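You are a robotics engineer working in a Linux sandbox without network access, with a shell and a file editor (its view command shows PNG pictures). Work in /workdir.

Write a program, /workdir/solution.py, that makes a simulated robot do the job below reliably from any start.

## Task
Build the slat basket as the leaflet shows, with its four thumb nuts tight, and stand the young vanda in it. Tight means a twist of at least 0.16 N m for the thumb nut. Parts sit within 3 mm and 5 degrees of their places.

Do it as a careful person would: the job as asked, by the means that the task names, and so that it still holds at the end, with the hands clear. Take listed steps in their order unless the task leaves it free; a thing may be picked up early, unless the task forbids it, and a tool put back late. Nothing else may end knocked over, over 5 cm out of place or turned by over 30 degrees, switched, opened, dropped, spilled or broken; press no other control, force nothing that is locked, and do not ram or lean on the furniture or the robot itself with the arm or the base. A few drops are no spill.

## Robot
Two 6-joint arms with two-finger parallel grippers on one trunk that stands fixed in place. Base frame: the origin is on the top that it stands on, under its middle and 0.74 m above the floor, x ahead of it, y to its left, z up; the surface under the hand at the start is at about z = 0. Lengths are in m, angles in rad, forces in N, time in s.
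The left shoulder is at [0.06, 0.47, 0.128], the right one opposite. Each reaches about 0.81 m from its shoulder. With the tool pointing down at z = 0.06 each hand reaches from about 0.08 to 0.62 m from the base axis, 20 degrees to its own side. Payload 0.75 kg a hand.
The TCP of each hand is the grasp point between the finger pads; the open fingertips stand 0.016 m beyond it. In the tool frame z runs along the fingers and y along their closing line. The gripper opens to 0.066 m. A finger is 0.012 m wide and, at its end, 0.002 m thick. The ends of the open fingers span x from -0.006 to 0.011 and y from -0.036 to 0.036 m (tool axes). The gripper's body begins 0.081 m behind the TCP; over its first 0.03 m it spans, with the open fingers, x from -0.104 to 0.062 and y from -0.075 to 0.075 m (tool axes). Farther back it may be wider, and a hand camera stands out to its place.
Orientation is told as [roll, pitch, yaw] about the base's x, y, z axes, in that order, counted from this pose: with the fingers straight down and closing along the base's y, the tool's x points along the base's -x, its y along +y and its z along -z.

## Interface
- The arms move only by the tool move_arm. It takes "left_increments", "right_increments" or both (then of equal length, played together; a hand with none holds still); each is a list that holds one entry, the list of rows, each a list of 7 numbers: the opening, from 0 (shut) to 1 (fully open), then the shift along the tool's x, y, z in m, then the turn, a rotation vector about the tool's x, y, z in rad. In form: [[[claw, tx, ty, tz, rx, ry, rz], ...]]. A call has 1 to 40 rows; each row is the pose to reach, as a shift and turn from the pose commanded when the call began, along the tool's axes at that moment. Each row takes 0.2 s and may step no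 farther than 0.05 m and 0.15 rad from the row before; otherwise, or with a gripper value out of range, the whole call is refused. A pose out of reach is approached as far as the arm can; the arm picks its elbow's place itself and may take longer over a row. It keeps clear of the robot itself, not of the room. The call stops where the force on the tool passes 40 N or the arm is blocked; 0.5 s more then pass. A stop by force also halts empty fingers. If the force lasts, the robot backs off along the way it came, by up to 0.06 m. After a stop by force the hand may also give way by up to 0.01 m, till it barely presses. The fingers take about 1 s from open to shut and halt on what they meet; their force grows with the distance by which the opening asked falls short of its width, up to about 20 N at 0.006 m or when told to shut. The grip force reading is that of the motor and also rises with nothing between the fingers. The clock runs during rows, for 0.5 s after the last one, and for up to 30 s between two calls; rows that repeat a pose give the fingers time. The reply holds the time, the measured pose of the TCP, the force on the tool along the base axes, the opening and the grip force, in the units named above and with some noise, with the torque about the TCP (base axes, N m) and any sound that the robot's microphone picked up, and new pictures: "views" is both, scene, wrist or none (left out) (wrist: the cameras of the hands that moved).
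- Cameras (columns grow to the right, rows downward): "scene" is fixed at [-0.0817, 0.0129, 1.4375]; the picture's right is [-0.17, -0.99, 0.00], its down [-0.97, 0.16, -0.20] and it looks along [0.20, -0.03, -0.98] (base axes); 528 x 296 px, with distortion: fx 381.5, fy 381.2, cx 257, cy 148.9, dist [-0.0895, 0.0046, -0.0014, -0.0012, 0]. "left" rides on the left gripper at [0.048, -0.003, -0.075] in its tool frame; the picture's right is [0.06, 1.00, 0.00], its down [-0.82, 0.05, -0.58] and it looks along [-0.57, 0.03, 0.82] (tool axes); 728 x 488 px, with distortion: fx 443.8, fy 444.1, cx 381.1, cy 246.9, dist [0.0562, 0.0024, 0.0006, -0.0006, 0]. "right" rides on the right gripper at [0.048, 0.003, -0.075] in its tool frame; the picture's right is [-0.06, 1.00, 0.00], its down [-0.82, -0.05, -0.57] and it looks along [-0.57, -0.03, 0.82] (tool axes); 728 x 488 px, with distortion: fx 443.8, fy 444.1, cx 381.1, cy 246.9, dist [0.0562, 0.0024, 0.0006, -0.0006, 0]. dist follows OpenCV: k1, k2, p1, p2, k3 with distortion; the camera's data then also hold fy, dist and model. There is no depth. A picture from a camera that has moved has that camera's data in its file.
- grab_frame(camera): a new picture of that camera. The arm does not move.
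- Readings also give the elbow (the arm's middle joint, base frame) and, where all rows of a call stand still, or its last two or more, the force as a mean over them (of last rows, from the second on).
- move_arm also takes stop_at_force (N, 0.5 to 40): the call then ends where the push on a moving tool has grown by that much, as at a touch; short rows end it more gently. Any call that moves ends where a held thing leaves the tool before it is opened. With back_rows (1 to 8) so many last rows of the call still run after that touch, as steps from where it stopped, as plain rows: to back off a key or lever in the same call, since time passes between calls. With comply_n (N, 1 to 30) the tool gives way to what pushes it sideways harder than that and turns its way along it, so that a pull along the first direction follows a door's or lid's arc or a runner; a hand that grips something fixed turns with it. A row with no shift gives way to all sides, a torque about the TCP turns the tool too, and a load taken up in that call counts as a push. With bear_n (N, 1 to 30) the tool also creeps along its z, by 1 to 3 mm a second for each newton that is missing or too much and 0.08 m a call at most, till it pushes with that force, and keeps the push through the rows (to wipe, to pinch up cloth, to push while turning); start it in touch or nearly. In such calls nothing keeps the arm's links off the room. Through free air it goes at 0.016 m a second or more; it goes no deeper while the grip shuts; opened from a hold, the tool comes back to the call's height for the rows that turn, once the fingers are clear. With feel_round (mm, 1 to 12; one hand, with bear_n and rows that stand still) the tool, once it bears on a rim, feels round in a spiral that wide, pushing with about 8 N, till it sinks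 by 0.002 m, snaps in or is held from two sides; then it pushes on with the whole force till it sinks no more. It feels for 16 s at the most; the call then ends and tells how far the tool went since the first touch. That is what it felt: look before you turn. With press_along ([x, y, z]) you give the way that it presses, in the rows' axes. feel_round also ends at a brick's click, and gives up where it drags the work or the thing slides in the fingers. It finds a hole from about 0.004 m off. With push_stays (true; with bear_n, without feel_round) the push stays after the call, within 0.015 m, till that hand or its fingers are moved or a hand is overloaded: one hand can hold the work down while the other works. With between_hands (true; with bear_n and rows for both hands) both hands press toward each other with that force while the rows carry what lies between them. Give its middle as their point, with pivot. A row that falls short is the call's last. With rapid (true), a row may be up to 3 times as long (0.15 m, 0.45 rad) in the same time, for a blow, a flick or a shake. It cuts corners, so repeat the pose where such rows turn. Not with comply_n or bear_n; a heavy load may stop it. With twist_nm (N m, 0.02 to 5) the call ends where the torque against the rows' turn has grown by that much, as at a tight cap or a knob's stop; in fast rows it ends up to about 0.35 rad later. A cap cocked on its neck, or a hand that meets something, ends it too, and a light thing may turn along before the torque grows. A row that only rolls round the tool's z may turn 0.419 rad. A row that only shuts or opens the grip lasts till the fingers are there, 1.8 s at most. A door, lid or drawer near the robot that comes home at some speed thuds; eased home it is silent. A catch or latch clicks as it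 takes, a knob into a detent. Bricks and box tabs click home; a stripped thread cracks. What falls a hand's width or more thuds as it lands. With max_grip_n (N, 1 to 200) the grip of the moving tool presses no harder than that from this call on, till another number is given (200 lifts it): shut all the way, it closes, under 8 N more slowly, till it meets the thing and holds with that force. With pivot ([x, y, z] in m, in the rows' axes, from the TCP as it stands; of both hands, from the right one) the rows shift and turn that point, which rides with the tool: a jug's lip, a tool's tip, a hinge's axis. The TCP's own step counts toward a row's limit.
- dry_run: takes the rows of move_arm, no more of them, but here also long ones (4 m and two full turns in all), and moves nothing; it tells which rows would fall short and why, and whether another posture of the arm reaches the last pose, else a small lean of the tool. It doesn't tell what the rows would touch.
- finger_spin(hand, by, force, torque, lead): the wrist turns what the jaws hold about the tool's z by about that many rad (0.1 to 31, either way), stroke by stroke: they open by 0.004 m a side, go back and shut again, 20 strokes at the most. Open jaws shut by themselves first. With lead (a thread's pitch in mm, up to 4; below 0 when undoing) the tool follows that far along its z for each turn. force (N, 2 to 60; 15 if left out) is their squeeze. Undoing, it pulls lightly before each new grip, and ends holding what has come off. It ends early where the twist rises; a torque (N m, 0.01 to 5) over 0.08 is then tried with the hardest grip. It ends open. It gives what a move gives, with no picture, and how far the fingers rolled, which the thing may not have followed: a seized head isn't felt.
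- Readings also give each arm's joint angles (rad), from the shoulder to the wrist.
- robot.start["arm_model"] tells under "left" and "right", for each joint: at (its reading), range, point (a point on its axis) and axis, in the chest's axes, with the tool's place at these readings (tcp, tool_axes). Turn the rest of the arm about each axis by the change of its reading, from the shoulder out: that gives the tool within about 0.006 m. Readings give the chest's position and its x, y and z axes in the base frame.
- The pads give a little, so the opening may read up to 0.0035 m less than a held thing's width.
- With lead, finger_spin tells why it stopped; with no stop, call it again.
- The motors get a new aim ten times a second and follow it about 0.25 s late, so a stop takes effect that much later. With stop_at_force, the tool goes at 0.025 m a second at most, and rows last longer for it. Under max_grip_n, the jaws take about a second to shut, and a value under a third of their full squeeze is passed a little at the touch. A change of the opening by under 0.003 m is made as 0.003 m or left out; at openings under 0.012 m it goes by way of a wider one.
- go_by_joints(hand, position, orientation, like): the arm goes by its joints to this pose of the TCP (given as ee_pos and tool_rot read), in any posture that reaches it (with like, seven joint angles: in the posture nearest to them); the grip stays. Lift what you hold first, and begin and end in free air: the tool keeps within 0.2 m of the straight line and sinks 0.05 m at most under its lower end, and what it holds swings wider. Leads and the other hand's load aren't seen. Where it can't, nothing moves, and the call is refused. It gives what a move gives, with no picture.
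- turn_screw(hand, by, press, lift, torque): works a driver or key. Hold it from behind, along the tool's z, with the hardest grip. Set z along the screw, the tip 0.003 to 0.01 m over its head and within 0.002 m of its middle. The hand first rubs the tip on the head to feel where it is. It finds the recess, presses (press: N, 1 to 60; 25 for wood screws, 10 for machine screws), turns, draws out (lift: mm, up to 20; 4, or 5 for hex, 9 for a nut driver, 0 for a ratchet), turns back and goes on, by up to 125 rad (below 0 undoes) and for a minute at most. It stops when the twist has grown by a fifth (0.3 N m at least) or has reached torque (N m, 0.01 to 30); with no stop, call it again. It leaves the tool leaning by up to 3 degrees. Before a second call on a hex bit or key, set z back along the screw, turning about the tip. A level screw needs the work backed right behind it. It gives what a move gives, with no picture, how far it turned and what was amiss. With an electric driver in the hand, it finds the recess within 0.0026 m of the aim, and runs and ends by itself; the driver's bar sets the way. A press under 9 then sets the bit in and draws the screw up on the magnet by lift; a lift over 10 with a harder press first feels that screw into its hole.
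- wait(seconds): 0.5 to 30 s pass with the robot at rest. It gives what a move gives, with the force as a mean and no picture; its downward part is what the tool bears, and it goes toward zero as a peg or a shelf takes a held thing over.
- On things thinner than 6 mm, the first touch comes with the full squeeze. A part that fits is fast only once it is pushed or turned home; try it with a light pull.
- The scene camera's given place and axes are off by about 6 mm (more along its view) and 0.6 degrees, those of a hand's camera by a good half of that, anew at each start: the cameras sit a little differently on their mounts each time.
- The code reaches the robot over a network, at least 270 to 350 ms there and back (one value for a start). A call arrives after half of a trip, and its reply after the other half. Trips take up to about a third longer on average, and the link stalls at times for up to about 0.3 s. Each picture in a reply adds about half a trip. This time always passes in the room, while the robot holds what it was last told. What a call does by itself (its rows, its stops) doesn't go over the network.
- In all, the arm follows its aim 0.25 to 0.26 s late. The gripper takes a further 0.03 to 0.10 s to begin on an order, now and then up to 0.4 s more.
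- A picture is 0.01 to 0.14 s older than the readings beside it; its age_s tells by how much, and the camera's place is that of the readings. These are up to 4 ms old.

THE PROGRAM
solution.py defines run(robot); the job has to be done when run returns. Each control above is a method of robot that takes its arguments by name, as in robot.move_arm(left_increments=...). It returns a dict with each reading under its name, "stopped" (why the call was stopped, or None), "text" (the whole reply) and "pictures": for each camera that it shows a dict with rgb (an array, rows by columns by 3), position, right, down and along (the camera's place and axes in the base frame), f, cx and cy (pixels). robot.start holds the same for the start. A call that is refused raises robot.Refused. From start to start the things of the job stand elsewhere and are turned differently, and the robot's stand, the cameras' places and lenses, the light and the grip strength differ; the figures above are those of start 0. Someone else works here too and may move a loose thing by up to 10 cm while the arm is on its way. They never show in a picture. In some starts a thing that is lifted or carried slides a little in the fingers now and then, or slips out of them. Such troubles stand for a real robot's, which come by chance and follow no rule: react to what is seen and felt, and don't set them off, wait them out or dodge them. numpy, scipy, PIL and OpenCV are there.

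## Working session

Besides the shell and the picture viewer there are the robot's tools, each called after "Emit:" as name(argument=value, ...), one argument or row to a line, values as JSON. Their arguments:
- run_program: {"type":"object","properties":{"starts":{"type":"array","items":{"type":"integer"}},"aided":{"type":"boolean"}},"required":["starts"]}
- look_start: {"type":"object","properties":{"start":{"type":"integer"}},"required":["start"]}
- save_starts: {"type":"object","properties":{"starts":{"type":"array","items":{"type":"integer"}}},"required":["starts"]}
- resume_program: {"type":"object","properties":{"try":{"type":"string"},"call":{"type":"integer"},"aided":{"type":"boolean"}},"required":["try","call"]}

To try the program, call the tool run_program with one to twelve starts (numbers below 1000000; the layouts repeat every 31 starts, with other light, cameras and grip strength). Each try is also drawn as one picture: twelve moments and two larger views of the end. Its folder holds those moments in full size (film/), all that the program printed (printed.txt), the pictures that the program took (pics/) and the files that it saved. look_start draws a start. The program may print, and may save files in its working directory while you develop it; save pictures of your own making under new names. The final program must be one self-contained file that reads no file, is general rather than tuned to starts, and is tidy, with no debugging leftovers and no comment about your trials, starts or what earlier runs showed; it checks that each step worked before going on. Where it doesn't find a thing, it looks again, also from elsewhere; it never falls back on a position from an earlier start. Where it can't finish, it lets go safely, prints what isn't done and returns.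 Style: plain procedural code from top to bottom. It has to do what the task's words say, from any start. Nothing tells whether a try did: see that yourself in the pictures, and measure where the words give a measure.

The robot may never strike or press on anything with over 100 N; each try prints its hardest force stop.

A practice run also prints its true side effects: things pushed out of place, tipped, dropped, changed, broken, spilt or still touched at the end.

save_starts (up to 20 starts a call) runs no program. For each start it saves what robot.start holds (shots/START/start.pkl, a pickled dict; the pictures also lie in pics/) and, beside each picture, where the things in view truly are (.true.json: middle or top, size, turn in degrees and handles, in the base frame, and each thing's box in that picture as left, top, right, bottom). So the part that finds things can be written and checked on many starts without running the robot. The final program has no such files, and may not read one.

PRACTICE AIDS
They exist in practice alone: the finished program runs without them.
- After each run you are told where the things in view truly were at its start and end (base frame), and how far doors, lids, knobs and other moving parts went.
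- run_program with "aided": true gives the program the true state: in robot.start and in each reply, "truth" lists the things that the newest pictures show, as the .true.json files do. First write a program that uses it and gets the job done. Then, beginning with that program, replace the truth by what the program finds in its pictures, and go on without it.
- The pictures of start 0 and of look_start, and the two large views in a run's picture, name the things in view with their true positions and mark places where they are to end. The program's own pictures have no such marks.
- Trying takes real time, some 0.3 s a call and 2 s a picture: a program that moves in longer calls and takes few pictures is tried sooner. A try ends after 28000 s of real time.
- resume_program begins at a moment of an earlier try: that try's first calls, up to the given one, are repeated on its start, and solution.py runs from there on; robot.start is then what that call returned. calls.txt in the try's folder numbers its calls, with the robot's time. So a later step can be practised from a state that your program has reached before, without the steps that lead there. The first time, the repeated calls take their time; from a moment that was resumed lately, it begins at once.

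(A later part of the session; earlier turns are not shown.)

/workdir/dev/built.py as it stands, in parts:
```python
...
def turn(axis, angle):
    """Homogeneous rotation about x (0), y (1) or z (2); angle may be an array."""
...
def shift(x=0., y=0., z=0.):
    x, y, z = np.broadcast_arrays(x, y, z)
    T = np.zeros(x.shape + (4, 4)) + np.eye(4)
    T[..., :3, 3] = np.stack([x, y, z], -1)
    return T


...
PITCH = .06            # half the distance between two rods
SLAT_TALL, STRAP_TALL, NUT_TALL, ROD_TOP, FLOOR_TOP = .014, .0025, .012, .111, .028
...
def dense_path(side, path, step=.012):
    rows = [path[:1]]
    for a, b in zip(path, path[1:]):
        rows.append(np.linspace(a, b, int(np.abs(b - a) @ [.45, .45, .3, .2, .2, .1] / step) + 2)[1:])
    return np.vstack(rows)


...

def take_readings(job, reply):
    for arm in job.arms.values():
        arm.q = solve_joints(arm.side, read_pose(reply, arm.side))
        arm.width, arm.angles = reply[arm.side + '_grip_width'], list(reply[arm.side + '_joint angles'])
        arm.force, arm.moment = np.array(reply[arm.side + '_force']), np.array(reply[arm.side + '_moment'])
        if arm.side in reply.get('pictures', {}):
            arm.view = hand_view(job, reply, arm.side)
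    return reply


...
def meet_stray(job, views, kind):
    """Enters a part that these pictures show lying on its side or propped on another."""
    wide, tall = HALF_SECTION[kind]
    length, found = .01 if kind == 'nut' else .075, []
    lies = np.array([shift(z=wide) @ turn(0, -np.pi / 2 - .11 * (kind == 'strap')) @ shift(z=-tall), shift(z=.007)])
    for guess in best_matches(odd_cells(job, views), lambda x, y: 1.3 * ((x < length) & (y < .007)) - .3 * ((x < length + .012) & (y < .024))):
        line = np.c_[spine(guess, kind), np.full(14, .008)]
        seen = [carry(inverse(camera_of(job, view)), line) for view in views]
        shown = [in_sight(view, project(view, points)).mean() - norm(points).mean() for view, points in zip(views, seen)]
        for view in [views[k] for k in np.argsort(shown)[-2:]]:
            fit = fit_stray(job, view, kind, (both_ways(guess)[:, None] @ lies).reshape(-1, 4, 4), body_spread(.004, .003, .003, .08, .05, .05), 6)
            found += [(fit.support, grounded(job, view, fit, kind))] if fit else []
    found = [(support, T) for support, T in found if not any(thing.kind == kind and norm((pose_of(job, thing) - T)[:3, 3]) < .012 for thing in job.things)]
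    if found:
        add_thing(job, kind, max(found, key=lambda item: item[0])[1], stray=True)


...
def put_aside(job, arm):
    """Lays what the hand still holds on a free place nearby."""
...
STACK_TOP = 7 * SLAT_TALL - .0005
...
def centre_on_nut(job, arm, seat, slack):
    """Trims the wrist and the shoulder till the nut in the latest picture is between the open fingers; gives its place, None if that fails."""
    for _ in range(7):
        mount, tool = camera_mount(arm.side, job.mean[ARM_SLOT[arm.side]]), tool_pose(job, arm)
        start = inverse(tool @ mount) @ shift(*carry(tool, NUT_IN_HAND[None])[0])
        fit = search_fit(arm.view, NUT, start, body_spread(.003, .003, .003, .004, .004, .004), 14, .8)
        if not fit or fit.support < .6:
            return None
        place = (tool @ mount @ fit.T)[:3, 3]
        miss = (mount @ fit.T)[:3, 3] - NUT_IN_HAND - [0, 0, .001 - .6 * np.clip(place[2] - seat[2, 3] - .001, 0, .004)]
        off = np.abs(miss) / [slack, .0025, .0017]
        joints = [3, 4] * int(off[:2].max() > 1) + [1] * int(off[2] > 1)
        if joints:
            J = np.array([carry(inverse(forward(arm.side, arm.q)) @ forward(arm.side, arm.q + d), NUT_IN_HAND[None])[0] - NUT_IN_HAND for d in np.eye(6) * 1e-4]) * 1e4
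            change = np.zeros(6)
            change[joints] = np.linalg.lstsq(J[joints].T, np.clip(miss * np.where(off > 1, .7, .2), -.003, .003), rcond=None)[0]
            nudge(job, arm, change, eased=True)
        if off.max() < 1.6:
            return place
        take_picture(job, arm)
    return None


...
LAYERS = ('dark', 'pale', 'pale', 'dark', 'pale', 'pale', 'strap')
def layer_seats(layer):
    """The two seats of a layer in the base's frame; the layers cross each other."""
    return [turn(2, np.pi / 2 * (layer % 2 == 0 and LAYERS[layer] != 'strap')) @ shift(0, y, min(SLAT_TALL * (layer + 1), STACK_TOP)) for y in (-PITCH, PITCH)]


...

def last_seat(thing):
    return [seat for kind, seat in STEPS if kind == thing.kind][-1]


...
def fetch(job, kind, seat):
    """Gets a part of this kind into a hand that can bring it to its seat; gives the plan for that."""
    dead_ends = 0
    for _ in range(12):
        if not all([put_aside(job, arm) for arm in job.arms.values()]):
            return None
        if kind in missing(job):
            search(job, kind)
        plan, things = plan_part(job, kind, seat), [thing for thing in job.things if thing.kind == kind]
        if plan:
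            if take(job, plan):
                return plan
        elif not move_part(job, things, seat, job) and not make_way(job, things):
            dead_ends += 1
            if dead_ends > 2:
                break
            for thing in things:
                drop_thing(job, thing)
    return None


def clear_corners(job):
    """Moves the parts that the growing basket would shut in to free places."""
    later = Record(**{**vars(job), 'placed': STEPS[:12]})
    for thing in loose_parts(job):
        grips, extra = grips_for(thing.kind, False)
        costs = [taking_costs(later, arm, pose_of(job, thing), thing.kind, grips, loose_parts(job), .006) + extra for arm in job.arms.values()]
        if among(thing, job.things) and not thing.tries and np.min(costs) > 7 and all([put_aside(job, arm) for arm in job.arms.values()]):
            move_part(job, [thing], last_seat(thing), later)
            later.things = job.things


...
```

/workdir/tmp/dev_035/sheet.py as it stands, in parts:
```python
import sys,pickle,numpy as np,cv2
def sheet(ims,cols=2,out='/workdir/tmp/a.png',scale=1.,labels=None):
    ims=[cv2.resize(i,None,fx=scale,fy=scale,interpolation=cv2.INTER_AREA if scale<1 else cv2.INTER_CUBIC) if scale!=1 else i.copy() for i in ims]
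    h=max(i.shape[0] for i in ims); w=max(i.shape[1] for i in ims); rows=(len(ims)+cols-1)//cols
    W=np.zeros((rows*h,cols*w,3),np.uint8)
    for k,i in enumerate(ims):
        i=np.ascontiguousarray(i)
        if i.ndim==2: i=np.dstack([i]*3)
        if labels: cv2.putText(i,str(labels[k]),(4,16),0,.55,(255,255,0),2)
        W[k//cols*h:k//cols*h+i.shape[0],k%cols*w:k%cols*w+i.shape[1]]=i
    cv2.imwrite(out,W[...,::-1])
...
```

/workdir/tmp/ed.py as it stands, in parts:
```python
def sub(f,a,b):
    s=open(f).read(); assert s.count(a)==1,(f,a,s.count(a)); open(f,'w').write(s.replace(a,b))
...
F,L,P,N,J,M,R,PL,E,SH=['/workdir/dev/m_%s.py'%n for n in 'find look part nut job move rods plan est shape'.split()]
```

```bash
cd /workdir; cat dev/m_edge.py dev/m_shape.py dev/m_est.py; sed -n 275,336p dev/m_find.py
```

```text
from m_kin import *

# ---------------------------------------------------------------- shapes for edge fitting
# A shape is rows of edge samples (point, tangent, the two face normals, a rod's signed radius)
# and the boxes (middle, half size) that hide what lies behind them.


def edge_rows(points, tangents, first=(0, 0, 0), second=(0, 0, 0), radius=0.):
    return np.hstack([np.broadcast_to(np.asarray(a, float), (len(points), 3)) for a in (points, tangents, first, second)]
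                     + [np.full((len(points), 1), radius)])


def line_rows(a, b, *rest, step=.0025, **more):
    a, b = np.array(a, float), np.array(b, float)
    count = max(2, int(norm(b - a) / step))
    return edge_rows(a + (np.arange(count)[:, None] + .5) / count * (b - a), (b - a) / norm(b - a), *rest, **more)


def box_shape(middle, half):
    rows, axes = [], np.eye(3)
    for a in range(3):
        b, c = (a + 1) % 3, (a + 2) % 3
        for i, j in ((1, 1), (1, -1), (-1, 1), (-1, -1)) * (half[a] > .002):
            corner, along = middle + i * half[b] * axes[b] + j * half[c] * axes[c], (half[a] - .001) * axes[a]
            rows.append(line_rows(corner - along, corner + along, i * axes[b], j * axes[c], step=.003 if half[a] > .02 else .002))
    return np.vstack(rows), np.array([[*middle, *half]])


def rod_shape(a, b, radius):
    return np.vstack([line_rows(a, b, radius=r) for r in (radius, -radius)]), np.zeros((0, 6))


def ring_shape(middle, radius, count, face=1, wall=0):
    angle = np.arange(count) * 2 * np.pi / count
    out = np.c_[np.cos(angle), np.sin(angle), 0 * angle]
    return edge_rows(middle + radius * out, np.cross([0, 0, 1], out), (0, 0, face), wall * out), np.zeros((0, 6))


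def joined(shapes):
    return tuple(np.vstack(part) for part in zip(*shapes))


def moved_shape(shape, T, step=1):
    """The shape moved by T, whose turn is a multiple of a right angle, with every step-th of its edge samples."""
    rows, boxes, R = shape[0][::step], shape[1], T[:3, :3]
    return (np.hstack([carry(T, rows[:, :3]), (rows[:, 3:12].reshape(-1, 3) @ R.T).reshape(-1, 9), rows[:, 12:]]),
            np.hstack([carry(T, boxes[:, :3]), np.abs(boxes[:, 3:] @ R.T)]))


# ---------------------------------------------------------------- pictures

def project(view, points):
    """Pixels of points given in the camera's frame."""
    xy = points[..., :2] / np.maximum(points[..., 2:], 1e-4)
    x, y = np.moveaxis(np.clip(xy, -3, 3), -1, 0)
    k1, k2, p1, p2, k3 = view.dist
    r = x * x + y * y
    gain = 1 + r * (k1 + r * (k2 + r * k3))
    return np.stack([x * gain + 2 * p1 * x * y + p2 * (r + 2 * x * x), y * gain + p1 * (r + 2 * y * y) + 2 * p2 * x * y], -1) * view.focal + view.centre


def pixel_rays(view, pixels):
    xy = (np.asarray(pixels, float) - view.centre) / view.focal
    ray = np.concatenate([xy, np.ones(xy.shape[:-1] + (1,))], -1)
    for _ in range(5):
        ray[..., :2] += xy - (project(view, ray) - view.centre) / view.focal
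    return ray


def on_plane(camera, rays, z):
    way = rays @ camera[:3, :3].T
    return camera[:3, 3] + way * ((z - camera[2, 3]) / np.minimum(way[..., 2:], -1e-3))


def sample(image, pixels):
    grid = np.ascontiguousarray(pixels, np.float32).reshape(-1, pixels.shape[-2], 2)
    out = cv2.remap(image, grid, None, cv2.INTER_LINEAR, borderMode=cv2.BORDER_REPLICATE)
    return out.reshape(pixels.shape[:-1] + image.shape[2:])


def in_sight(view, pixels, margin=4):
    height, width = view.masked.shape
    u, v = np.moveaxis(pixels, -1, 0)
    inside = (u > margin) & (u < width - 1 - margin) & (v > margin) & (v < height - 1 - margin)
    return inside & ~view.masked[np.clip(v, 0, height - 1).astype(int), np.clip(u, 0, width - 1).astype(int)]


def behind_boxes(boxes, eye, points):
    way = eye - points
    way = np.where(np.abs(way) < 1e-9, 1e-9, way)[:, None]
    middle, half = boxes[:, :3] - points[:, None], np.abs(boxes[:, 3:] - .0003) / np.abs(way)
    enter, leave = (middle / way - half).max(-1), (middle / way + half).min(-1)
    return ((enter < leave) & (leave > 0) & (enter < 1)).any(1)


def visible_edges(view, shape, T, screens=()):
    """Points, pixels and picture normals of the edges in view; T and the screens' poses are in the camera's frame."""
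    rows, boxes = shape
    eye = inverse(T)[:3, 3]
    sight = eye - rows[:, :3]
    aside = np.cross(rows[:, 3:6], sight)
    points = rows[:, :3] + rows[:, 12:] * aside / norm(aside)[:, None]
    facing = np.maximum((rows[:, 6:9] * sight).sum(1), (rows[:, 9:12] * sight).sum(1))
    seen = carry(T, points)
    pixels = project(view, seen)
    keep = ((facing > 0) | ~rows[:, 6:12].any(1)) & (seen[:, 2] > .02) & in_sight(view, pixels) & (norm(aside) > .2 * norm(sight))
    for other, pose in [(boxes, T), *screens]:
        back = inverse(pose)
        keep[keep] = ~behind_boxes(other, back[:3, 3], carry(back, seen[keep]))
    tangent = project(view, carry(T, points[keep] + 1e-4 * rows[keep, 3:6])) - pixels[keep]
    return points[keep], pixels[keep], tangent[:, ::-1] * [-1, 1] / (norm(tangent)[:, None] + 1e-12)


def edge_peaks(view, pixels, normals, reach):
    """Offsets along the normals and weights of the four strongest edges near each pixel."""
    line = pixels[:, None] + np.arange(-reach - 2, reach + 3)[:, None] * normals[:, None]
    profile = sum(sample(view.lab, line + k * normals[:, None, ::-1] * [-1, 1]) for k in (-1.5, 0, 1.5)) / 3
    slope = norm(profile[:, 2:] - profile[:, :-2]) / 2
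    a, b, c = slope[:, :-2], slope[:, 1:-1], slope[:, 2:]
    offset = np.arange(-reach, reach + 1) + np.clip(.5 * (a - c) / (a - 2 * b + c - 1e-9), -.5, .5)
    strength = np.where((b >= a) & (b > c) & in_sight(view, line[:, 2:-2], 2), b, 0)
    best = np.argsort(-strength, 1)[:, :4]
    return np.take_along_axis(offset, best, 1), np.clip((np.take_along_axis(strength, best, 1) - .9) / 5, 0, 1)


def edge_motion(view, T, points, normals):
    """Pixels that each edge moves along its normal for a twist of the body."""
    seen = carry(T, points)
    push = normals * view.focal / seen[:, 2:]
    push = np.c_[push, -(push * seen[:, :2]).sum(1) / seen[:, 2]] @ T[:3, :3]
    return np.c_[push, np.cross(points, push)]


def fit_edges(view, shape, start, spread, screens=(), reach=10):
    """Fits a shape's pose in the camera's frame to the picture's edges, from start with the covariance spread."""
    T, stiffness = start, np.linalg.inv(spread)
    for width in ([reach] if reach > 12 else []) + [min(reach, 8), 4, 3]:
        points, pixels, normals = visible_edges(view, shape, T, screens)
        if len(points) < 12:
            return None
        offset, strength = edge_peaks(view, pixels, normals, width)
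        target = (pixels * normals).sum(1)[:, None] + offset
        for blur in np.geomspace(max(.5 * width, 1.), max(.2 * width, .8), 5) if width > 3 else (.8, .7, .7):
            miss = target - (project(view, carry(T, points)) * normals).sum(1)[:, None]
            weight = strength * np.exp(-.5 * (miss / blur) ** 2)
            weight /= weight.sum(1, keepdims=True) + .12
            J = edge_motion(view, T, points, normals) / max(blur, 1.)
            information, pull = J.T @ (J * weight.sum(1)[:, None]), J.T @ (weight * miss).sum(1) / max(blur, 1.)
            step = np.linalg.solve(information + stiffness, pull - stiffness @ pose_twist(inverse(start) @ T))
            T = T @ twist_pose(step)
    cover = np.linalg.inv(information + np.diag([1e3] * 3 + [10] * 3))
    matched = ((np.abs(miss) < 1.1) & (strength > .08)).any(1)
    return Record(T=T, count=len(points), support=matched.mean(), matched=matched, points=points,
                  offset=cover @ (pull - information @ step), cover=cover, spread=np.linalg.inv(information + stiffness))


def plain_view(picture):
    lab = cv2.cvtColor(picture['rgb'].astype(np.float32) / 255, cv2.COLOR_RGB2Lab)
    return Record(rgb=picture['rgb'], lab=cv2.GaussianBlur(lab * np.float32([1, 1.3, 1.3]), (0, 0), .7),
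                  focal=np.array([picture['f'], picture.get('fy', picture['f'])]), centre=np.array([picture['cx'], picture['cy']]),
                  dist=picture.get('dist', [0] * 5), masked=np.zeros(lab.shape[:2], bool))
from m_edge import *

# ---------------------------------------------------------------- the kit

PITCH = .06            # half the distance between two rods
SLAT_TALL, STRAP_TALL, NUT_TALL, ROD_TOP, FLOOR_TOP = .014, .0025, .012, .111, .028
HOOP = np.array([[-28, 0, 2.5], [-18.2, 0, 50], [-11.5, 0, 57.5], [11.5, 0, 57.5], [18.2, 0, 50], [28, 0, 2.5]]) / 1000
CORNERS = np.array([[-1, -1], [-1, 1], [1, -1], [1, 1]]) * PITCH

SLAT = (joined([box_shape((0, 0, .0073), (.075, .008, .0067))]
               + [ring_shape((x, 0, z), r, 16) for x in (-PITCH, PITCH) for z, r in ((.0127, .003), (SLAT_TALL, .0043))])[0],
        np.array([[0, 0, .0066, .075, .008, .0062]]))
STRAP = joined([box_shape((0, 0, .0015), (.075, .008, .001))] + [ring_shape((x, 0, .0024), .0032, 16) for x in (-PITCH, PITCH)]
               + [rod_shape(HOOP[k], HOOP[k + 1], .0018) for k in (0, 2, 4)] + [(np.zeros((0, 13)), np.array([[0, 0, .056, .017, .0018, .003]]))])
NUT = (joined([ring_shape((0, 0, NUT_TALL), .0113, 48), ring_shape((0, 0, NUT_TALL), .0025, 16)])[0], np.array([[0, 0, .0058, .0085, .0085, .0058]]))
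BASE = joined([box_shape((0, y, .0073), (.07475, .00787, .0065)) for y in (-PITCH, PITCH)]
              + [box_shape((x, 0, .021), (.00787, .07475, .0064)) for x in (-.029, 0, .029)]
              + [part for x, y in CORNERS for part in (rod_shape((x, y, .016), (x, y, .095), .00218), rod_shape((x, y, .097), (x, y, .11), .00236),
                                                       ring_shape((x, y, ROD_TOP), .00145, 8))])
LEAVES = np.array([[78, 5, 139, 108, 149], [-70, -9, 147, 115, 156], [62, -5, 154, 122, 159], [-54, 1, 163, 128, 168],     # tip, then the
                   [45, 4, 168, 135, 170], [-36, 0, 181, 142, 180], [27, 2, 187, 148, 184], [-19, 1, 196, 152, 189]]) / 1000  # heights of foot and bend
STEM = np.linspace([0, 0, .06], [0, 0, .11], 20)
VANDA = np.vstack([STEM] + [(1 - t) ** 2 * np.array([0, 0, foot]) + 2 * t * (1 - t) * np.array([.4 * x, .4 * y, bend]) + t * t * np.array([x, y, z])
                            for x, y, z, foot, bend in LEAVES for t in np.linspace(.35, .95, 7)])
VANDA_BOXES = np.array([[0, 0, .025, .028, .028, .028], [0, 0, .09, .008, .008, .04], [0, 0, .16, .07, .016, .035]])
SHAPES = {'pale': SLAT, 'dark': SLAT, 'strap': STRAP, 'nut': NUT, 'base': BASE}
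WHOLE_NUT = (joined([part for low, high, r in ((0, .003, .0072), (.003, NUT_TALL, .0113))
                     for part in (ring_shape((0, 0, low), r, 28, -1, 1), rod_shape((0, 0, low), (0, 0, high), r))] + [ring_shape((0, 0, NUT_TALL), .0113, 36, 1, 1)])[0],
             np.array([[0, 0, .0075, .0085, .0085, .0044], [0, 0, .002, .0054, .0054, .002]]))
NUT_DISC = .0075       # the height of the middle of a nut's knurled disc
BORES = [joined([ring_shape((0, 0, rim), .0113, 32), ring_shape((0, 0, NUT_TALL), bore, 32)]) for rim, bore in ((NUT_TALL, .0025), (.009, .0037))]
STRAY_SHAPES = {**SHAPES, 'nut': WHOLE_NUT}

# ---------------------------------------------------------------- the hand as its camera sees it

MOUNT = {'left': twist_pose([.04784, -.00279, -.07441, -.4904, -.462, 1.4594]),
         'right': twist_pose([.04786, .00298, -.07361, -.4693, -.4985, 1.5744])}
FINGER_OUTLINE = {-1: np.array([[17.46, 22.26, -30], [8.65, -.03, 16.75], [-1.38, -.35, 15.81], [-18.28, 4.42, -30]]) / 1000,
                  1: np.array([[17.16, 23.29, -30], [8.41, .46, 17.13], [-1.47, 0, 15.84], [-18.48, 4.83, -30]]) / 1000}
KNUCKLE = np.array([[30.5, 3, -50], [30.5, 32, -50], [-25, 32, -50], [-25, 5, -50]]) / 1000


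def on_finger(points, sign, width):
    return (points + [0, width / 2, 0]) * [1, sign, 1]


def finger_shape(width):
    rows = []
    for sign, outline in FINGER_OUTLINE.items():
        points = on_finger(outline, sign, width)
        rows += [line_rows(a + .08 * (b - a), b - .08 * (b - a), step=.001) for a, b in zip(points, points[1:])]
    return np.vstack(rows), np.zeros((0, 6))


def finger_mask(view, mount, width):
    mask = np.zeros(view.masked.shape, np.uint8)
    for sign, outline in FINGER_OUTLINE.items():
        wedge = np.vstack([outline, outline[[0, 3]] + .4 * (outline[[0, 3]] - outline[[1, 2]])])
        for corners in (wedge, KNUCKLE):
            points = np.vstack([np.linspace(a, b, 8) for a, b in zip(corners, np.roll(corners, 1, 0))])
            pixels = project(view, carry(inverse(mount), on_finger(points, sign, width)))
            cv2.fillConvexPoly(mask, cv2.convexHull(pixels.round().astype(np.int32)), 1)
    return cv2.dilate(mask, np.ones((9, 9), np.uint8)) > 0
from m_shape import *

# ---------------------------------------------------------------- what is known: the arms' errors and the things' places
# One Gaussian holds, for each arm, six joint offsets, four flex gains and the camera's mount, then x, y and yaw of each thing.

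ARM_SPREAD = np.array([.02, .02, .02, .03, .04, .04] + [.02, .02, .05, .05] + [.002, .002, .004, .005, .005, .005])
ARM_SLOT = {'left': slice(0, 16), 'right': slice(16, 32)}
SLOTS = 48
PICTURE_SPREAD = np.diag(np.array([.0003] * 3 + [.0012] * 3) ** 2)
FIT_SPREAD = np.diag(np.array([.00015] * 3 + [.01, .003, .001]) ** 2)


def new_belief():
    return np.zeros(32 + 3 * SLOTS), np.diag(np.r_[ARM_SPREAD, ARM_SPREAD, np.ones(3 * SLOTS)] ** 2)


def gravity_loads(side, q):
    """Rough gravity torques on the second to the fifth joint."""
    shoulder, elbow, wrist, tcp = arm_frames(side, q)
    masses = [elbow[..., :3, 3], wrist[..., :3, 3], (wrist[..., :3, 3] + tcp[..., :3, 3]) / 2]
    joints = [(shoulder, 1, masses), (elbow, 1, masses[1:]), (elbow @ shift(z=FOREARM), 2, masses[2:]), (wrist, 1, masses[2:])]
    return np.stack([sum((np.cross(m - T[..., :3, 3], [0, 0, -1]) * T[..., :3, axis]).sum(-1) for m in loads) / len(loads) for T, axis, loads in joints], -1)


def joint_errors(side, q, errors):
    flex = gravity_loads(side, q) * errors[..., 6:10]
    return errors[..., :6] + np.concatenate([0 * flex[..., :1], flex, 0 * flex[..., :1]], -1)


def true_pose(job, side, q):
    return forward(side, q + joint_errors(side, q, job.mean[ARM_SLOT[side]]))


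def joints_for(job, side, T):
    """The joint readings at which the TCP truly has the pose T."""
    q = solve_joints(side, T)
    return q - joint_errors(side, q, job.mean[ARM_SLOT[side]])


def camera_mount(side, errors):
    return MOUNT[side] @ twist_pose(errors[10:])


def camera_pose(view, errors):
    return forward(view.side, view.q + joint_errors(view.side, view.q, errors)) @ camera_mount(view.side, errors)


def camera_of(job, view):
    return camera_pose(view, job.mean[ARM_SLOT[view.side]])


def adjoint(T):
    A = np.zeros((6, 6))
    A[:3, :3] = A[3:, 3:] = T[:3, :3]
    A[:3, 3:] = np.cross(T[:3, 3], T[:3, :3].T).T
    return A


def camera_motion(job, view):
    """The camera's pose and its twist, in its own frame, for a change of each entry of the belief."""
    errors = job.mean[ARM_SLOT[view.side]]
    camera = camera_pose(view, errors)
    J = np.zeros((6, len(job.mean)))
    J[:, ARM_SLOT[view.side]] = np.array([pose_twist(inverse(camera) @ camera_pose(view, errors + d)) for d in np.eye(16) * 1e-6]).T * 1e6
    return camera, J


def pose_of(job, thing):
    return flat_pose(*job.mean[thing.slot]) @ thing.lie


def put_thing(job, thing, T, spread=.02):
    """Forgets where the thing was and takes it to be near T; only a stray keeps the height and the tilt of T."""
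    job.mean[thing.slot] = T[0, 3], T[1, 3], yaw_of(T)
    job.cover[thing.slot, :] = job.cover[:, thing.slot] = 0
    job.cover[thing.slot, thing.slot] = np.diag([spread, spread, 10 * spread]) ** 2
    thing.lie = inverse(flat_pose(*job.mean[thing.slot])) @ T if thing.stray else np.eye(4)


def add_thing(job, kind, T, stray=False):
    taken = [thing.slot.start for thing in job.things]
    first = next(k for k in range(32, len(job.mean), 3) if k not in taken)
    job.things.append(Record(kind=kind, slot=slice(first, first + 3), stray=stray, seen=0, missed=0, tries=0))
    job.things[-1].name, job.names = job.names, job.names + 1  #D
    put_thing(job, job.things[-1], T)
    return job.things[-1]


def among(thing, things):
    return any(thing is other for other in things)


def drop_thing(job, thing):
    job.last_place[thing.kind] = pose_of(job, thing)[:2, 3]
    job.things = [other for other in job.things if other is not thing]


def expected(job, camera, motion, thing):
    """The thing's pose in the camera's frame, how it depends on the belief and on the picture's own error, and its covariance."""
    B = pose_of(job, thing)
    T = inverse(camera) @ B
    A = adjoint(inverse(T))
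    J = -A @ motion
    J[:2, thing.slot.start:thing.slot.start + 2] = B[:2, :2].T
    J[5, thing.slot.start + 2] = 1
    return T, J, A, J @ job.cover @ J.T + A @ PICTURE_SPREAD @ A.T + FIT_SPREAD


def absorb(job, J, miss, noise):
    PJ = job.cover @ J.T
    gain = np.linalg.solve(J @ PJ + noise, PJ.T).T
    job.mean += gain @ miss
    job.cover -= gain @ PJ.T
    job.cover = (job.cover + job.cover.T) / 2


def surprise(fit, T, spread):
    miss = fit.offset - pose_twist(inverse(fit.T) @ T)
    return miss, miss @ np.linalg.solve(spread + fit.cover, miss)


def learn(job, view, sightings):
    """Updates the belief from the things fitted in one picture; a thing far from where it was expected has been moved."""
    camera, motion = camera_motion(job, view)
    rows = []
    for thing, fit in sightings:
        for _ in range(2):
            T, J, A, spread = expected(job, camera, motion, thing)
            miss, size = surprise(fit, T, spread)
            if size < 30:
                rows.append((J, miss, A, fit.cover + FIT_SPREAD))
                break
            put_thing(job, thing, camera @ fit.T)
        thing.seen, thing.missed = thing.seen + 1, 0
    if rows:
        J, miss, A, noise = zip(*rows)
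        absorb(job, np.vstack(J), np.concatenate(miss), block_diag(*noise) + np.vstack(A) @ PICTURE_SPREAD @ np.vstack(A).T)


def learn_mount(job, view):
    """The fingers' outline tells how the camera sits on the hand."""
    slot = np.arange(len(job.mean))[ARM_SLOT[view.side]][10:]
    mount = MOUNT[view.side] @ twist_pose(job.mean[slot])
    A = adjoint(mount)
    bare = Record(**{**vars(view), 'masked': np.zeros_like(view.masked)})
    fit = fit_edges(bare, finger_shape(view.width), inverse(mount), A @ np.diag(ARM_SPREAD[10:] ** 2) @ A.T, reach=36)
    if fit and fit.support > .8:
        J = np.zeros((6, len(job.mean)))
        J[:, slot] = -A
        absorb(job, J, surprise(fit, inverse(mount), np.eye(6))[0], 2 * fit.cover + np.diag([.0003] * 3 + [.006] * 3) ** 2)
        return True
    return False


def hand_view(job, reply, side):
    view = plain_view(reply['pictures'][side])
    view.side, view.q, view.width = side, solve_joints(side, read_pose(reply, side)), reply[side + '_grip_width']
    hide_fingers(job, view)
    return view


def hide_fingers(job, view):
    view.masked = finger_mask(view, camera_mount(view.side, job.mean[ARM_SLOT[view.side]]), view.width)
        if not hasattr(view, 'green'):
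            view.green = green_of(job, view)
        seen = carry(inverse(camera_of(job, view)), points)
        pixels = project(view, seen)
        votes += sample(view.green, pixels) * (in_sight(view, pixels) & (seen[..., 2] > .05))
    return votes


def vanda_score(job, views, poses):
    """How green the pictures are on the stem and the leaves' ribs. Lying, the leaves show edge on: then the stem counts most, and that it ends at the roots."""
    whole = green_votes(job, views, carry(poses, VANDA)).mean(1)
    if poses[0, 2, 2] > .6:
        return whole
    votes = green_votes(job, views, carry(poses, np.linspace([0, 0, .03], [0, 0, .17], 29)))
    return .8 * votes[:, 6:].mean(1) - .3 * np.maximum(votes[:, :5] + len(views) / 2, 0).mean(1) + .4 * np.minimum(whole, .1)


def fit_vanda(job, views, start, reach=.005, tilting=False):
    """Slides and turns the vanda from start till it lies on green; gives the pose and how green that is."""
    fits = []
    for T in both_ways(start):
        for spread in np.geomspace(reach, .0003, 9 + 9 * tilting):
            x, y, swing, spin, a, b = job.dice.normal(0, spread, (6, 160)) * (np.arange(160) > 0)
            middle, tilt = shift(*carry(T, STEM)[-1]), shift(z=.028) @ turn(0, 8 * a * tilting) @ turn(1, 8 * b * tilting) @ shift(z=-.028)
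            poses = middle @ flat_pose(x, y, 8 * swing) @ inverse(middle) @ T @ turn(2, 15 * spin * (T[2, 2] > .6)) @ tilt
            score = vanda_score(job, views, poses)
            T = poses[np.argmax(score)]
        fits.append((T, score.max()))
    return max(fits, key=lambda fit: fit[1])


def centre_stem(job, views, T):
    """Shifts the vanda till its stem is midway between the stem's two edges, wherever the pictures show both."""
    ways, misses, offsets, axis = [[.2, 0], [0, .2]], [0., 0.], np.linspace(-.015, .015, 61), carry(T, STEM)
    for view in views:
        aside = np.cross([0, 0, 1], axis[0] - camera_of(job, view)[:3, 3])
        pixels = project(view, carry(inverse(camera_of(job, view)), axis[:, None] + offsets[:, None] * aside / norm(aside)))
        green = (sample(view.green, pixels) + 1) / 2
        green = green[(green[:, [0, -1]].max(1) < .25) & (np.abs(.03 * green.mean(1) - .0115) < .002) & in_sight(view, pixels).all(1)]
        if len(green) > 3:
            ways.append(aside[:2] / norm(aside))
            misses.append(np.median(green @ offsets / green.sum(1)))
    log('stem', np.round(np.degrees(np.arctan2(*np.transpose(ways)[::-1]))[2:]), np.array(misses[2:]) * 1000)  #D
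    return shift(*np.linalg.lstsq(np.array(ways), np.array(misses), rcond=None)[0]) @ T


def find_vanda(job, views):
    """The likeliest pose of the vanda on the table and how green that is; once it has been handled it may lie."""
    x, y = np.mgrid[-.1:.7:.005, -.66:.66:.005]
    low, yaws = green_votes(job, views, np.dstack([x, y, .02 + 0 * x])), np.radians(np.arange(0, 360, 4))
    stem = np.mean([green_votes(job, views, np.dstack([x, y, z + 0 * x])) for z in np.linspace(.062, .13, 6)], 0)
    foot, crown = np.argmax(stem - .3 * np.maximum(low, 0)), np.argmax(cv2.GaussianBlur(np.maximum(low, 0), (0, 0), 4))
    standing = flat_pose(x.flat[foot], y.flat[foot], yaws)
    lying = flat_pose(x.flat[crown], y.flat[crown], yaws)[:, None] @ shift(x=np.arange(-.17, -.07, .01), z=.0316) @ turn(1, 1.71) @ turn(2, np.pi / 2)
    tries = [(standing, .005)] + [(lying.reshape(-1, 4, 4), .012)] * ('vanda' in job.last_place)
    return max([fit_vanda(job, views, poses[np.argmax(vanda_score(job, views, poses))], reach) for poses, reach in tries], key=lambda fit: fit[1])


# ---------------------------------------------------------------- finding a part that has fallen on its side or on another

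HALF_SECTION = {'pale': (.008, .007), 'dark': (.008, .007), 'strap': (.008, .00125), 'nut': (.0105, .006)}    # half width, half height
```

```bash
cd /workdir; for d in runs/034_start*; do echo $d $(tail -1 $d/calls.txt); done; python3 -m pyflakes dev/built.py 2>&1 | head; grep -n "dense_path\|learn_mount(" dev/m_*.py; awk '{ if (length($0)>160) c++ } END {print c}' dev/built.py; awk '{print length($0)}' dev/built.py | sort -n | tail -3
```

```text
runs/034_start58 652 1681.6 s move_arm
runs/034_start59 669 1795.9 s move_arm
runs/034_start60 674 1861.7 s move_arm
runs/034_start61 651 1823.5 s move_arm
runs/034_start67 643 1747.7 s move_arm
runs/034_start68 664 1869.7 s move_arm
runs/034_start69 638 1706.8 s move_arm
runs/034_start75 823 1902.7 s move_arm
runs/034_start83 568 1524.6 s move_arm
runs/034_start85 679 1844.0 s move_arm
runs/034_start87 625 1739.1 s move_arm
runs/034_start88 641 1776.3 s move_arm
python3.13: No module named pyflakes
dev/m_est.py:140:def learn_mount(job, view):
dev/m_look.py:50:        learn_mount(job, arm.view)
dev/m_plan.py:116:def dense_path(side, path, step=.012):
dev/m_plan.py:125:    q = dense_path(trip.side, np.vstack(path))
11
171
179
186
```

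```bash
cd /workdir; cat > tmp/e41.py <<'E'
import sys; sys.path.insert(0,'/workdir/tmp')
from ed import *
sub(PL,"def dense_path(side, path, step=.012):","def dense_path(path, step=.012):")
sub(PL,"dense_path(trip.side, np.vstack(path))","dense_path(np.vstack(path))")
sub(E,"""np.diag([.0003] * 3 + [.006] * 3) ** 2)
        return True
    return False
""","""np.diag([.0003] * 3 + [.006] * 3) ** 2)
""")
sub(M,"""def take_readings(job, reply):
""","""def take_readings(job, reply):
    job.clock = reply['t']
""")
sub(J,"""    for _ in range(12):
        if not all([put_aside(job, arm) for arm in job.arms.values()]):
            return None
""","""    for _ in range(12):
        if not empty_hands(job) or job.clock > PATIENCE:
            return None
""")
sub(J,"""    for _ in range(7):
        if not all([put_aside(job, arm) for arm in job.arms.values()]):
""","""    for _ in range(7):
        if not empty_hands(job):
""")
sub(J,"""np.min(costs) > 7 and all([put_aside(job, arm) for arm in job.arms.values()]):""","""np.min(costs) > 7 and empty_hands(job):""")
sub(J,"""def last_seat(thing):""","""def empty_hands(job):
    return all([put_aside(job, arm) for arm in job.arms.values()])


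def last_seat(thing):""")
sub(J,"""'strap')


def layer_seats""","""'strap')
PATIENCE = 6000        # no part is fetched after this many seconds


def layer_seats""")
sub(J,"""    return [turn(2, np.pi / 2 * (layer % 2 == 0 and LAYERS[layer] != 'strap')) @ shift(0, y, min(SLAT_TALL * (layer + 1), STACK_TOP)) for y in (-PITCH, PITCH)]
""","""    across = layer % 2 == 0 and LAYERS[layer] != 'strap'
    return [turn(2, np.pi / 2 * across) @ shift(0, y, min(SLAT_TALL * (layer + 1), STACK_TOP)) for y in (-PITCH, PITCH)]
""")
E
python3 tmp/e41.py; python3 dev/build.py | grep -v "unused local"; awk 'length($0)>150 {print NR": "$0}' dev/built.py
```

```text
unused globals ['layer_seats', 'rod_shape']
twice []
2298 lines
21: HAND_REACH = np.array([[x, side * y, z, r] for x, y, z, r in ((0, .04, -.026, .039), (-.12, .038, -.123, .007), (0, .037, -.083, .065)) for side in (-1, 1)])
191:     return np.stack([x * gain + 2 * p1 * x * y + p2 * (r + 2 * x * x), y * gain + p1 * (r + 2 * y * y) + 2 * p2 * x * y], -1) * view.focal + view.centre
314:                    [45, 4, 168, 135, 170], [-36, 0, 181, 142, 180], [27, 2, 187, 148, 184], [-19, 1, 196, 152, 189]]) / 1000  # heights of foot and bend
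321:                      for part in (ring_shape((0, 0, low), r, 28, -1, 1), rod_shape((0, 0, low), (0, 0, high), r))] + [ring_shape((0, 0, NUT_TALL), .0113, 36, 1, 1)])[0],
378:     return np.stack([sum((np.cross(m - T[..., :3, 3], [0, 0, -1]) * T[..., :3, axis]).sum(-1) for m in loads) / len(loads) for T, axis, loads in joints], -1)
569:                             + [chain((0, 0, .128), (side * x, 0, z), .012) for x, z in ((.045, .142), (.05, .168), (.032, .185), (.01, .19)) for side in (-1, 1)]
575:                      + [np.array([[0, 0, -.2, .232], [0, 0, .04, .066], [0, 0, .12, .06], [-.1, 0, 0, .06]]) + [*at[:2], 0, 0] for at in SHOULDER.values()])
591:     hand = [chain((0, 0, 0), (0, 0, -.06), .035), chain((0, -.045, -.105), (0, .045, -.105), .04), chain((.04, 0, -.095), (-.075, 0, -.125), .04), chain((0, 0, -.14), (0, 0, -.2), .055)]
871:     return cells[on_table(job, cells, .02) & (reach < .66) & (np.abs(inner[:, 1]) < ROOM_HALF_WIDTH - .05) & (inner[:, 0] < .28) & (np.abs(inner[:, :2]).max(1) > .08)]
885:     rows, columns = np.nonzero((depth == cv2.dilate(depth, np.ones((9, 9), np.uint8))) & (depth > .09) & (np.min(around, 0) - light > .07) & (free > 0))
1052:         if on_table(job, spine(T, kind), 0.).all() and not inside_basket(job, T) and not any(overlap(T, kind, camera @ other.T, thing.kind) for thing, other in sightings):
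1054:             if same or not any(thing.seen > 2 and overlap(pose_of(job, thing), thing.kind, T, kind) and not thing.missed for thing in loose_parts(job)):
1110:     """How green the pictures are on the stem and the leaves' ribs. Lying, the leaves show edge on: then the stem counts most, and that it ends at the roots."""
1207:     found = [(support, T) for support, T in found if not any(thing.kind == kind and norm((pose_of(job, thing) - T)[:3, 3]) < .012 for thing in job.things)]
1299:     return [kind for kind, count in KIT.items() if sum(thing.kind == kind for thing in job.things) + sum(sort == kind for sort, _ in job.placed) < count]
1354:         if len(views) < 3 and look_at(job, arm, points, .28, leans=leans, unlike=poses, least=.6, floor=floor, haste=.02, bearing=bearing) is not None:
1496:         cost[able] = np.where(gaps > gap, 4 * np.maximum(.35 - room[able], 0) + 150 * np.maximum(.025 - own_room(q[:, able]).min(0), 0) + 100 * np.maximum(.008 - gaps, 0), np.inf)
1520:     costs = np.array([[strain(job, arm, way @ grips, np.linspace(drop, top, 5), opening, gap=.003 * (kind != 'strap')) + 100 * drop for way in ways] for drop in drops])
1535:         for thing in [thing for thing in job.things if thing.kind == kind and thing.tries < 3 and not toppled(job, thing) and np.isfinite(seating).any()]:
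1551:         takings += [(taking_costs(job, arm, pose_of(job, thing), kind, loose, [thing]) + more + doubt_of(thing), arm, thing, loose, rest) for arm in job.arms.values()]
1553:     for spot in np.vstack([free_spots(job, kind, near, shun) for near in (None, pose_of(job, takings[0][2])[:2, 3])][::-1 if shun else 1]) if takings else []:
1554:         onward = min([(taking_costs(later, arm, spot, kind, grips) + cost).min() for arm, cost in seatings if np.isfinite(cost).any()], default=np.inf)
1556:             cost = cost[:, None] + np.max([taking_costs(job, arm, spot, kind, T @ loose) for T in [rest] + [drawn_back(rest)] * bool(rest[1, 2])], 0) + onward
1575:     score = np.minimum(gap, .03) - .3 * np.maximum((reach.max(0) if near is None else reach.min(0)) - .52, 0) - .05 * np.hypot(x, y) * (near is not None)
1604:     starts = pose_of(job, thing) @ shift(z=NUT_TALL / 2) @ turn(1, [0, np.pi] if thing.kind == 'nut' and toppled(job, thing) else [0]) @ shift(z=-NUT_TALL / 2)
1629:     if not np.isfinite(strain(job, arm, T[None], (0, HOVER / 2), arm.opening, [thing], 0.)[0]) or not lower_to(job, arm, shift(z=-.001 * flat_strap) @ T):
1649:         if not straight(job, arm, shift(z=lift) @ T, .012 if lift > .01 else .005, free=lift > 0, **{'stop_at_force': 22.} if arm.load and not lift else {}):
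1710:             cost = strain(job, arm, spots @ arm.load.rest @ inverse(arm.load.pose), (.003, HOVER), OPENING[arm.load.kind]) + np.linspace(0, 2, len(spots))
1851:         lifts = [(0, 0)] + [(a, b) for a in np.linspace(0, rise, 4) for b in np.linspace(0, rise, 4) if len(poses) > 1 and abs(a - b) < .06 * (kind != 'nut') + .001]
1855:         if fit and fit.support > .7 and (kind != 'strap' or looks_like(job, arm.view, fit.T, kind)) and (len(poses) > 1 or on_seat(kind, inverse(T) @ fit.T, seat)):
2010:             J = np.array([carry(inverse(forward(arm.side, arm.q)) @ forward(arm.side, arm.q + d), NUT_IN_HAND[None])[0] - NUT_IN_HAND for d in np.eye(6) * 1e-4]) * 1e4
2198:     return any(np.isfinite(taking_costs(job, arm, pose_of(job, thing), thing.kind, moving_grips(job, thing)[0], skip, gap)).any() for arm in job.arms.values())
```

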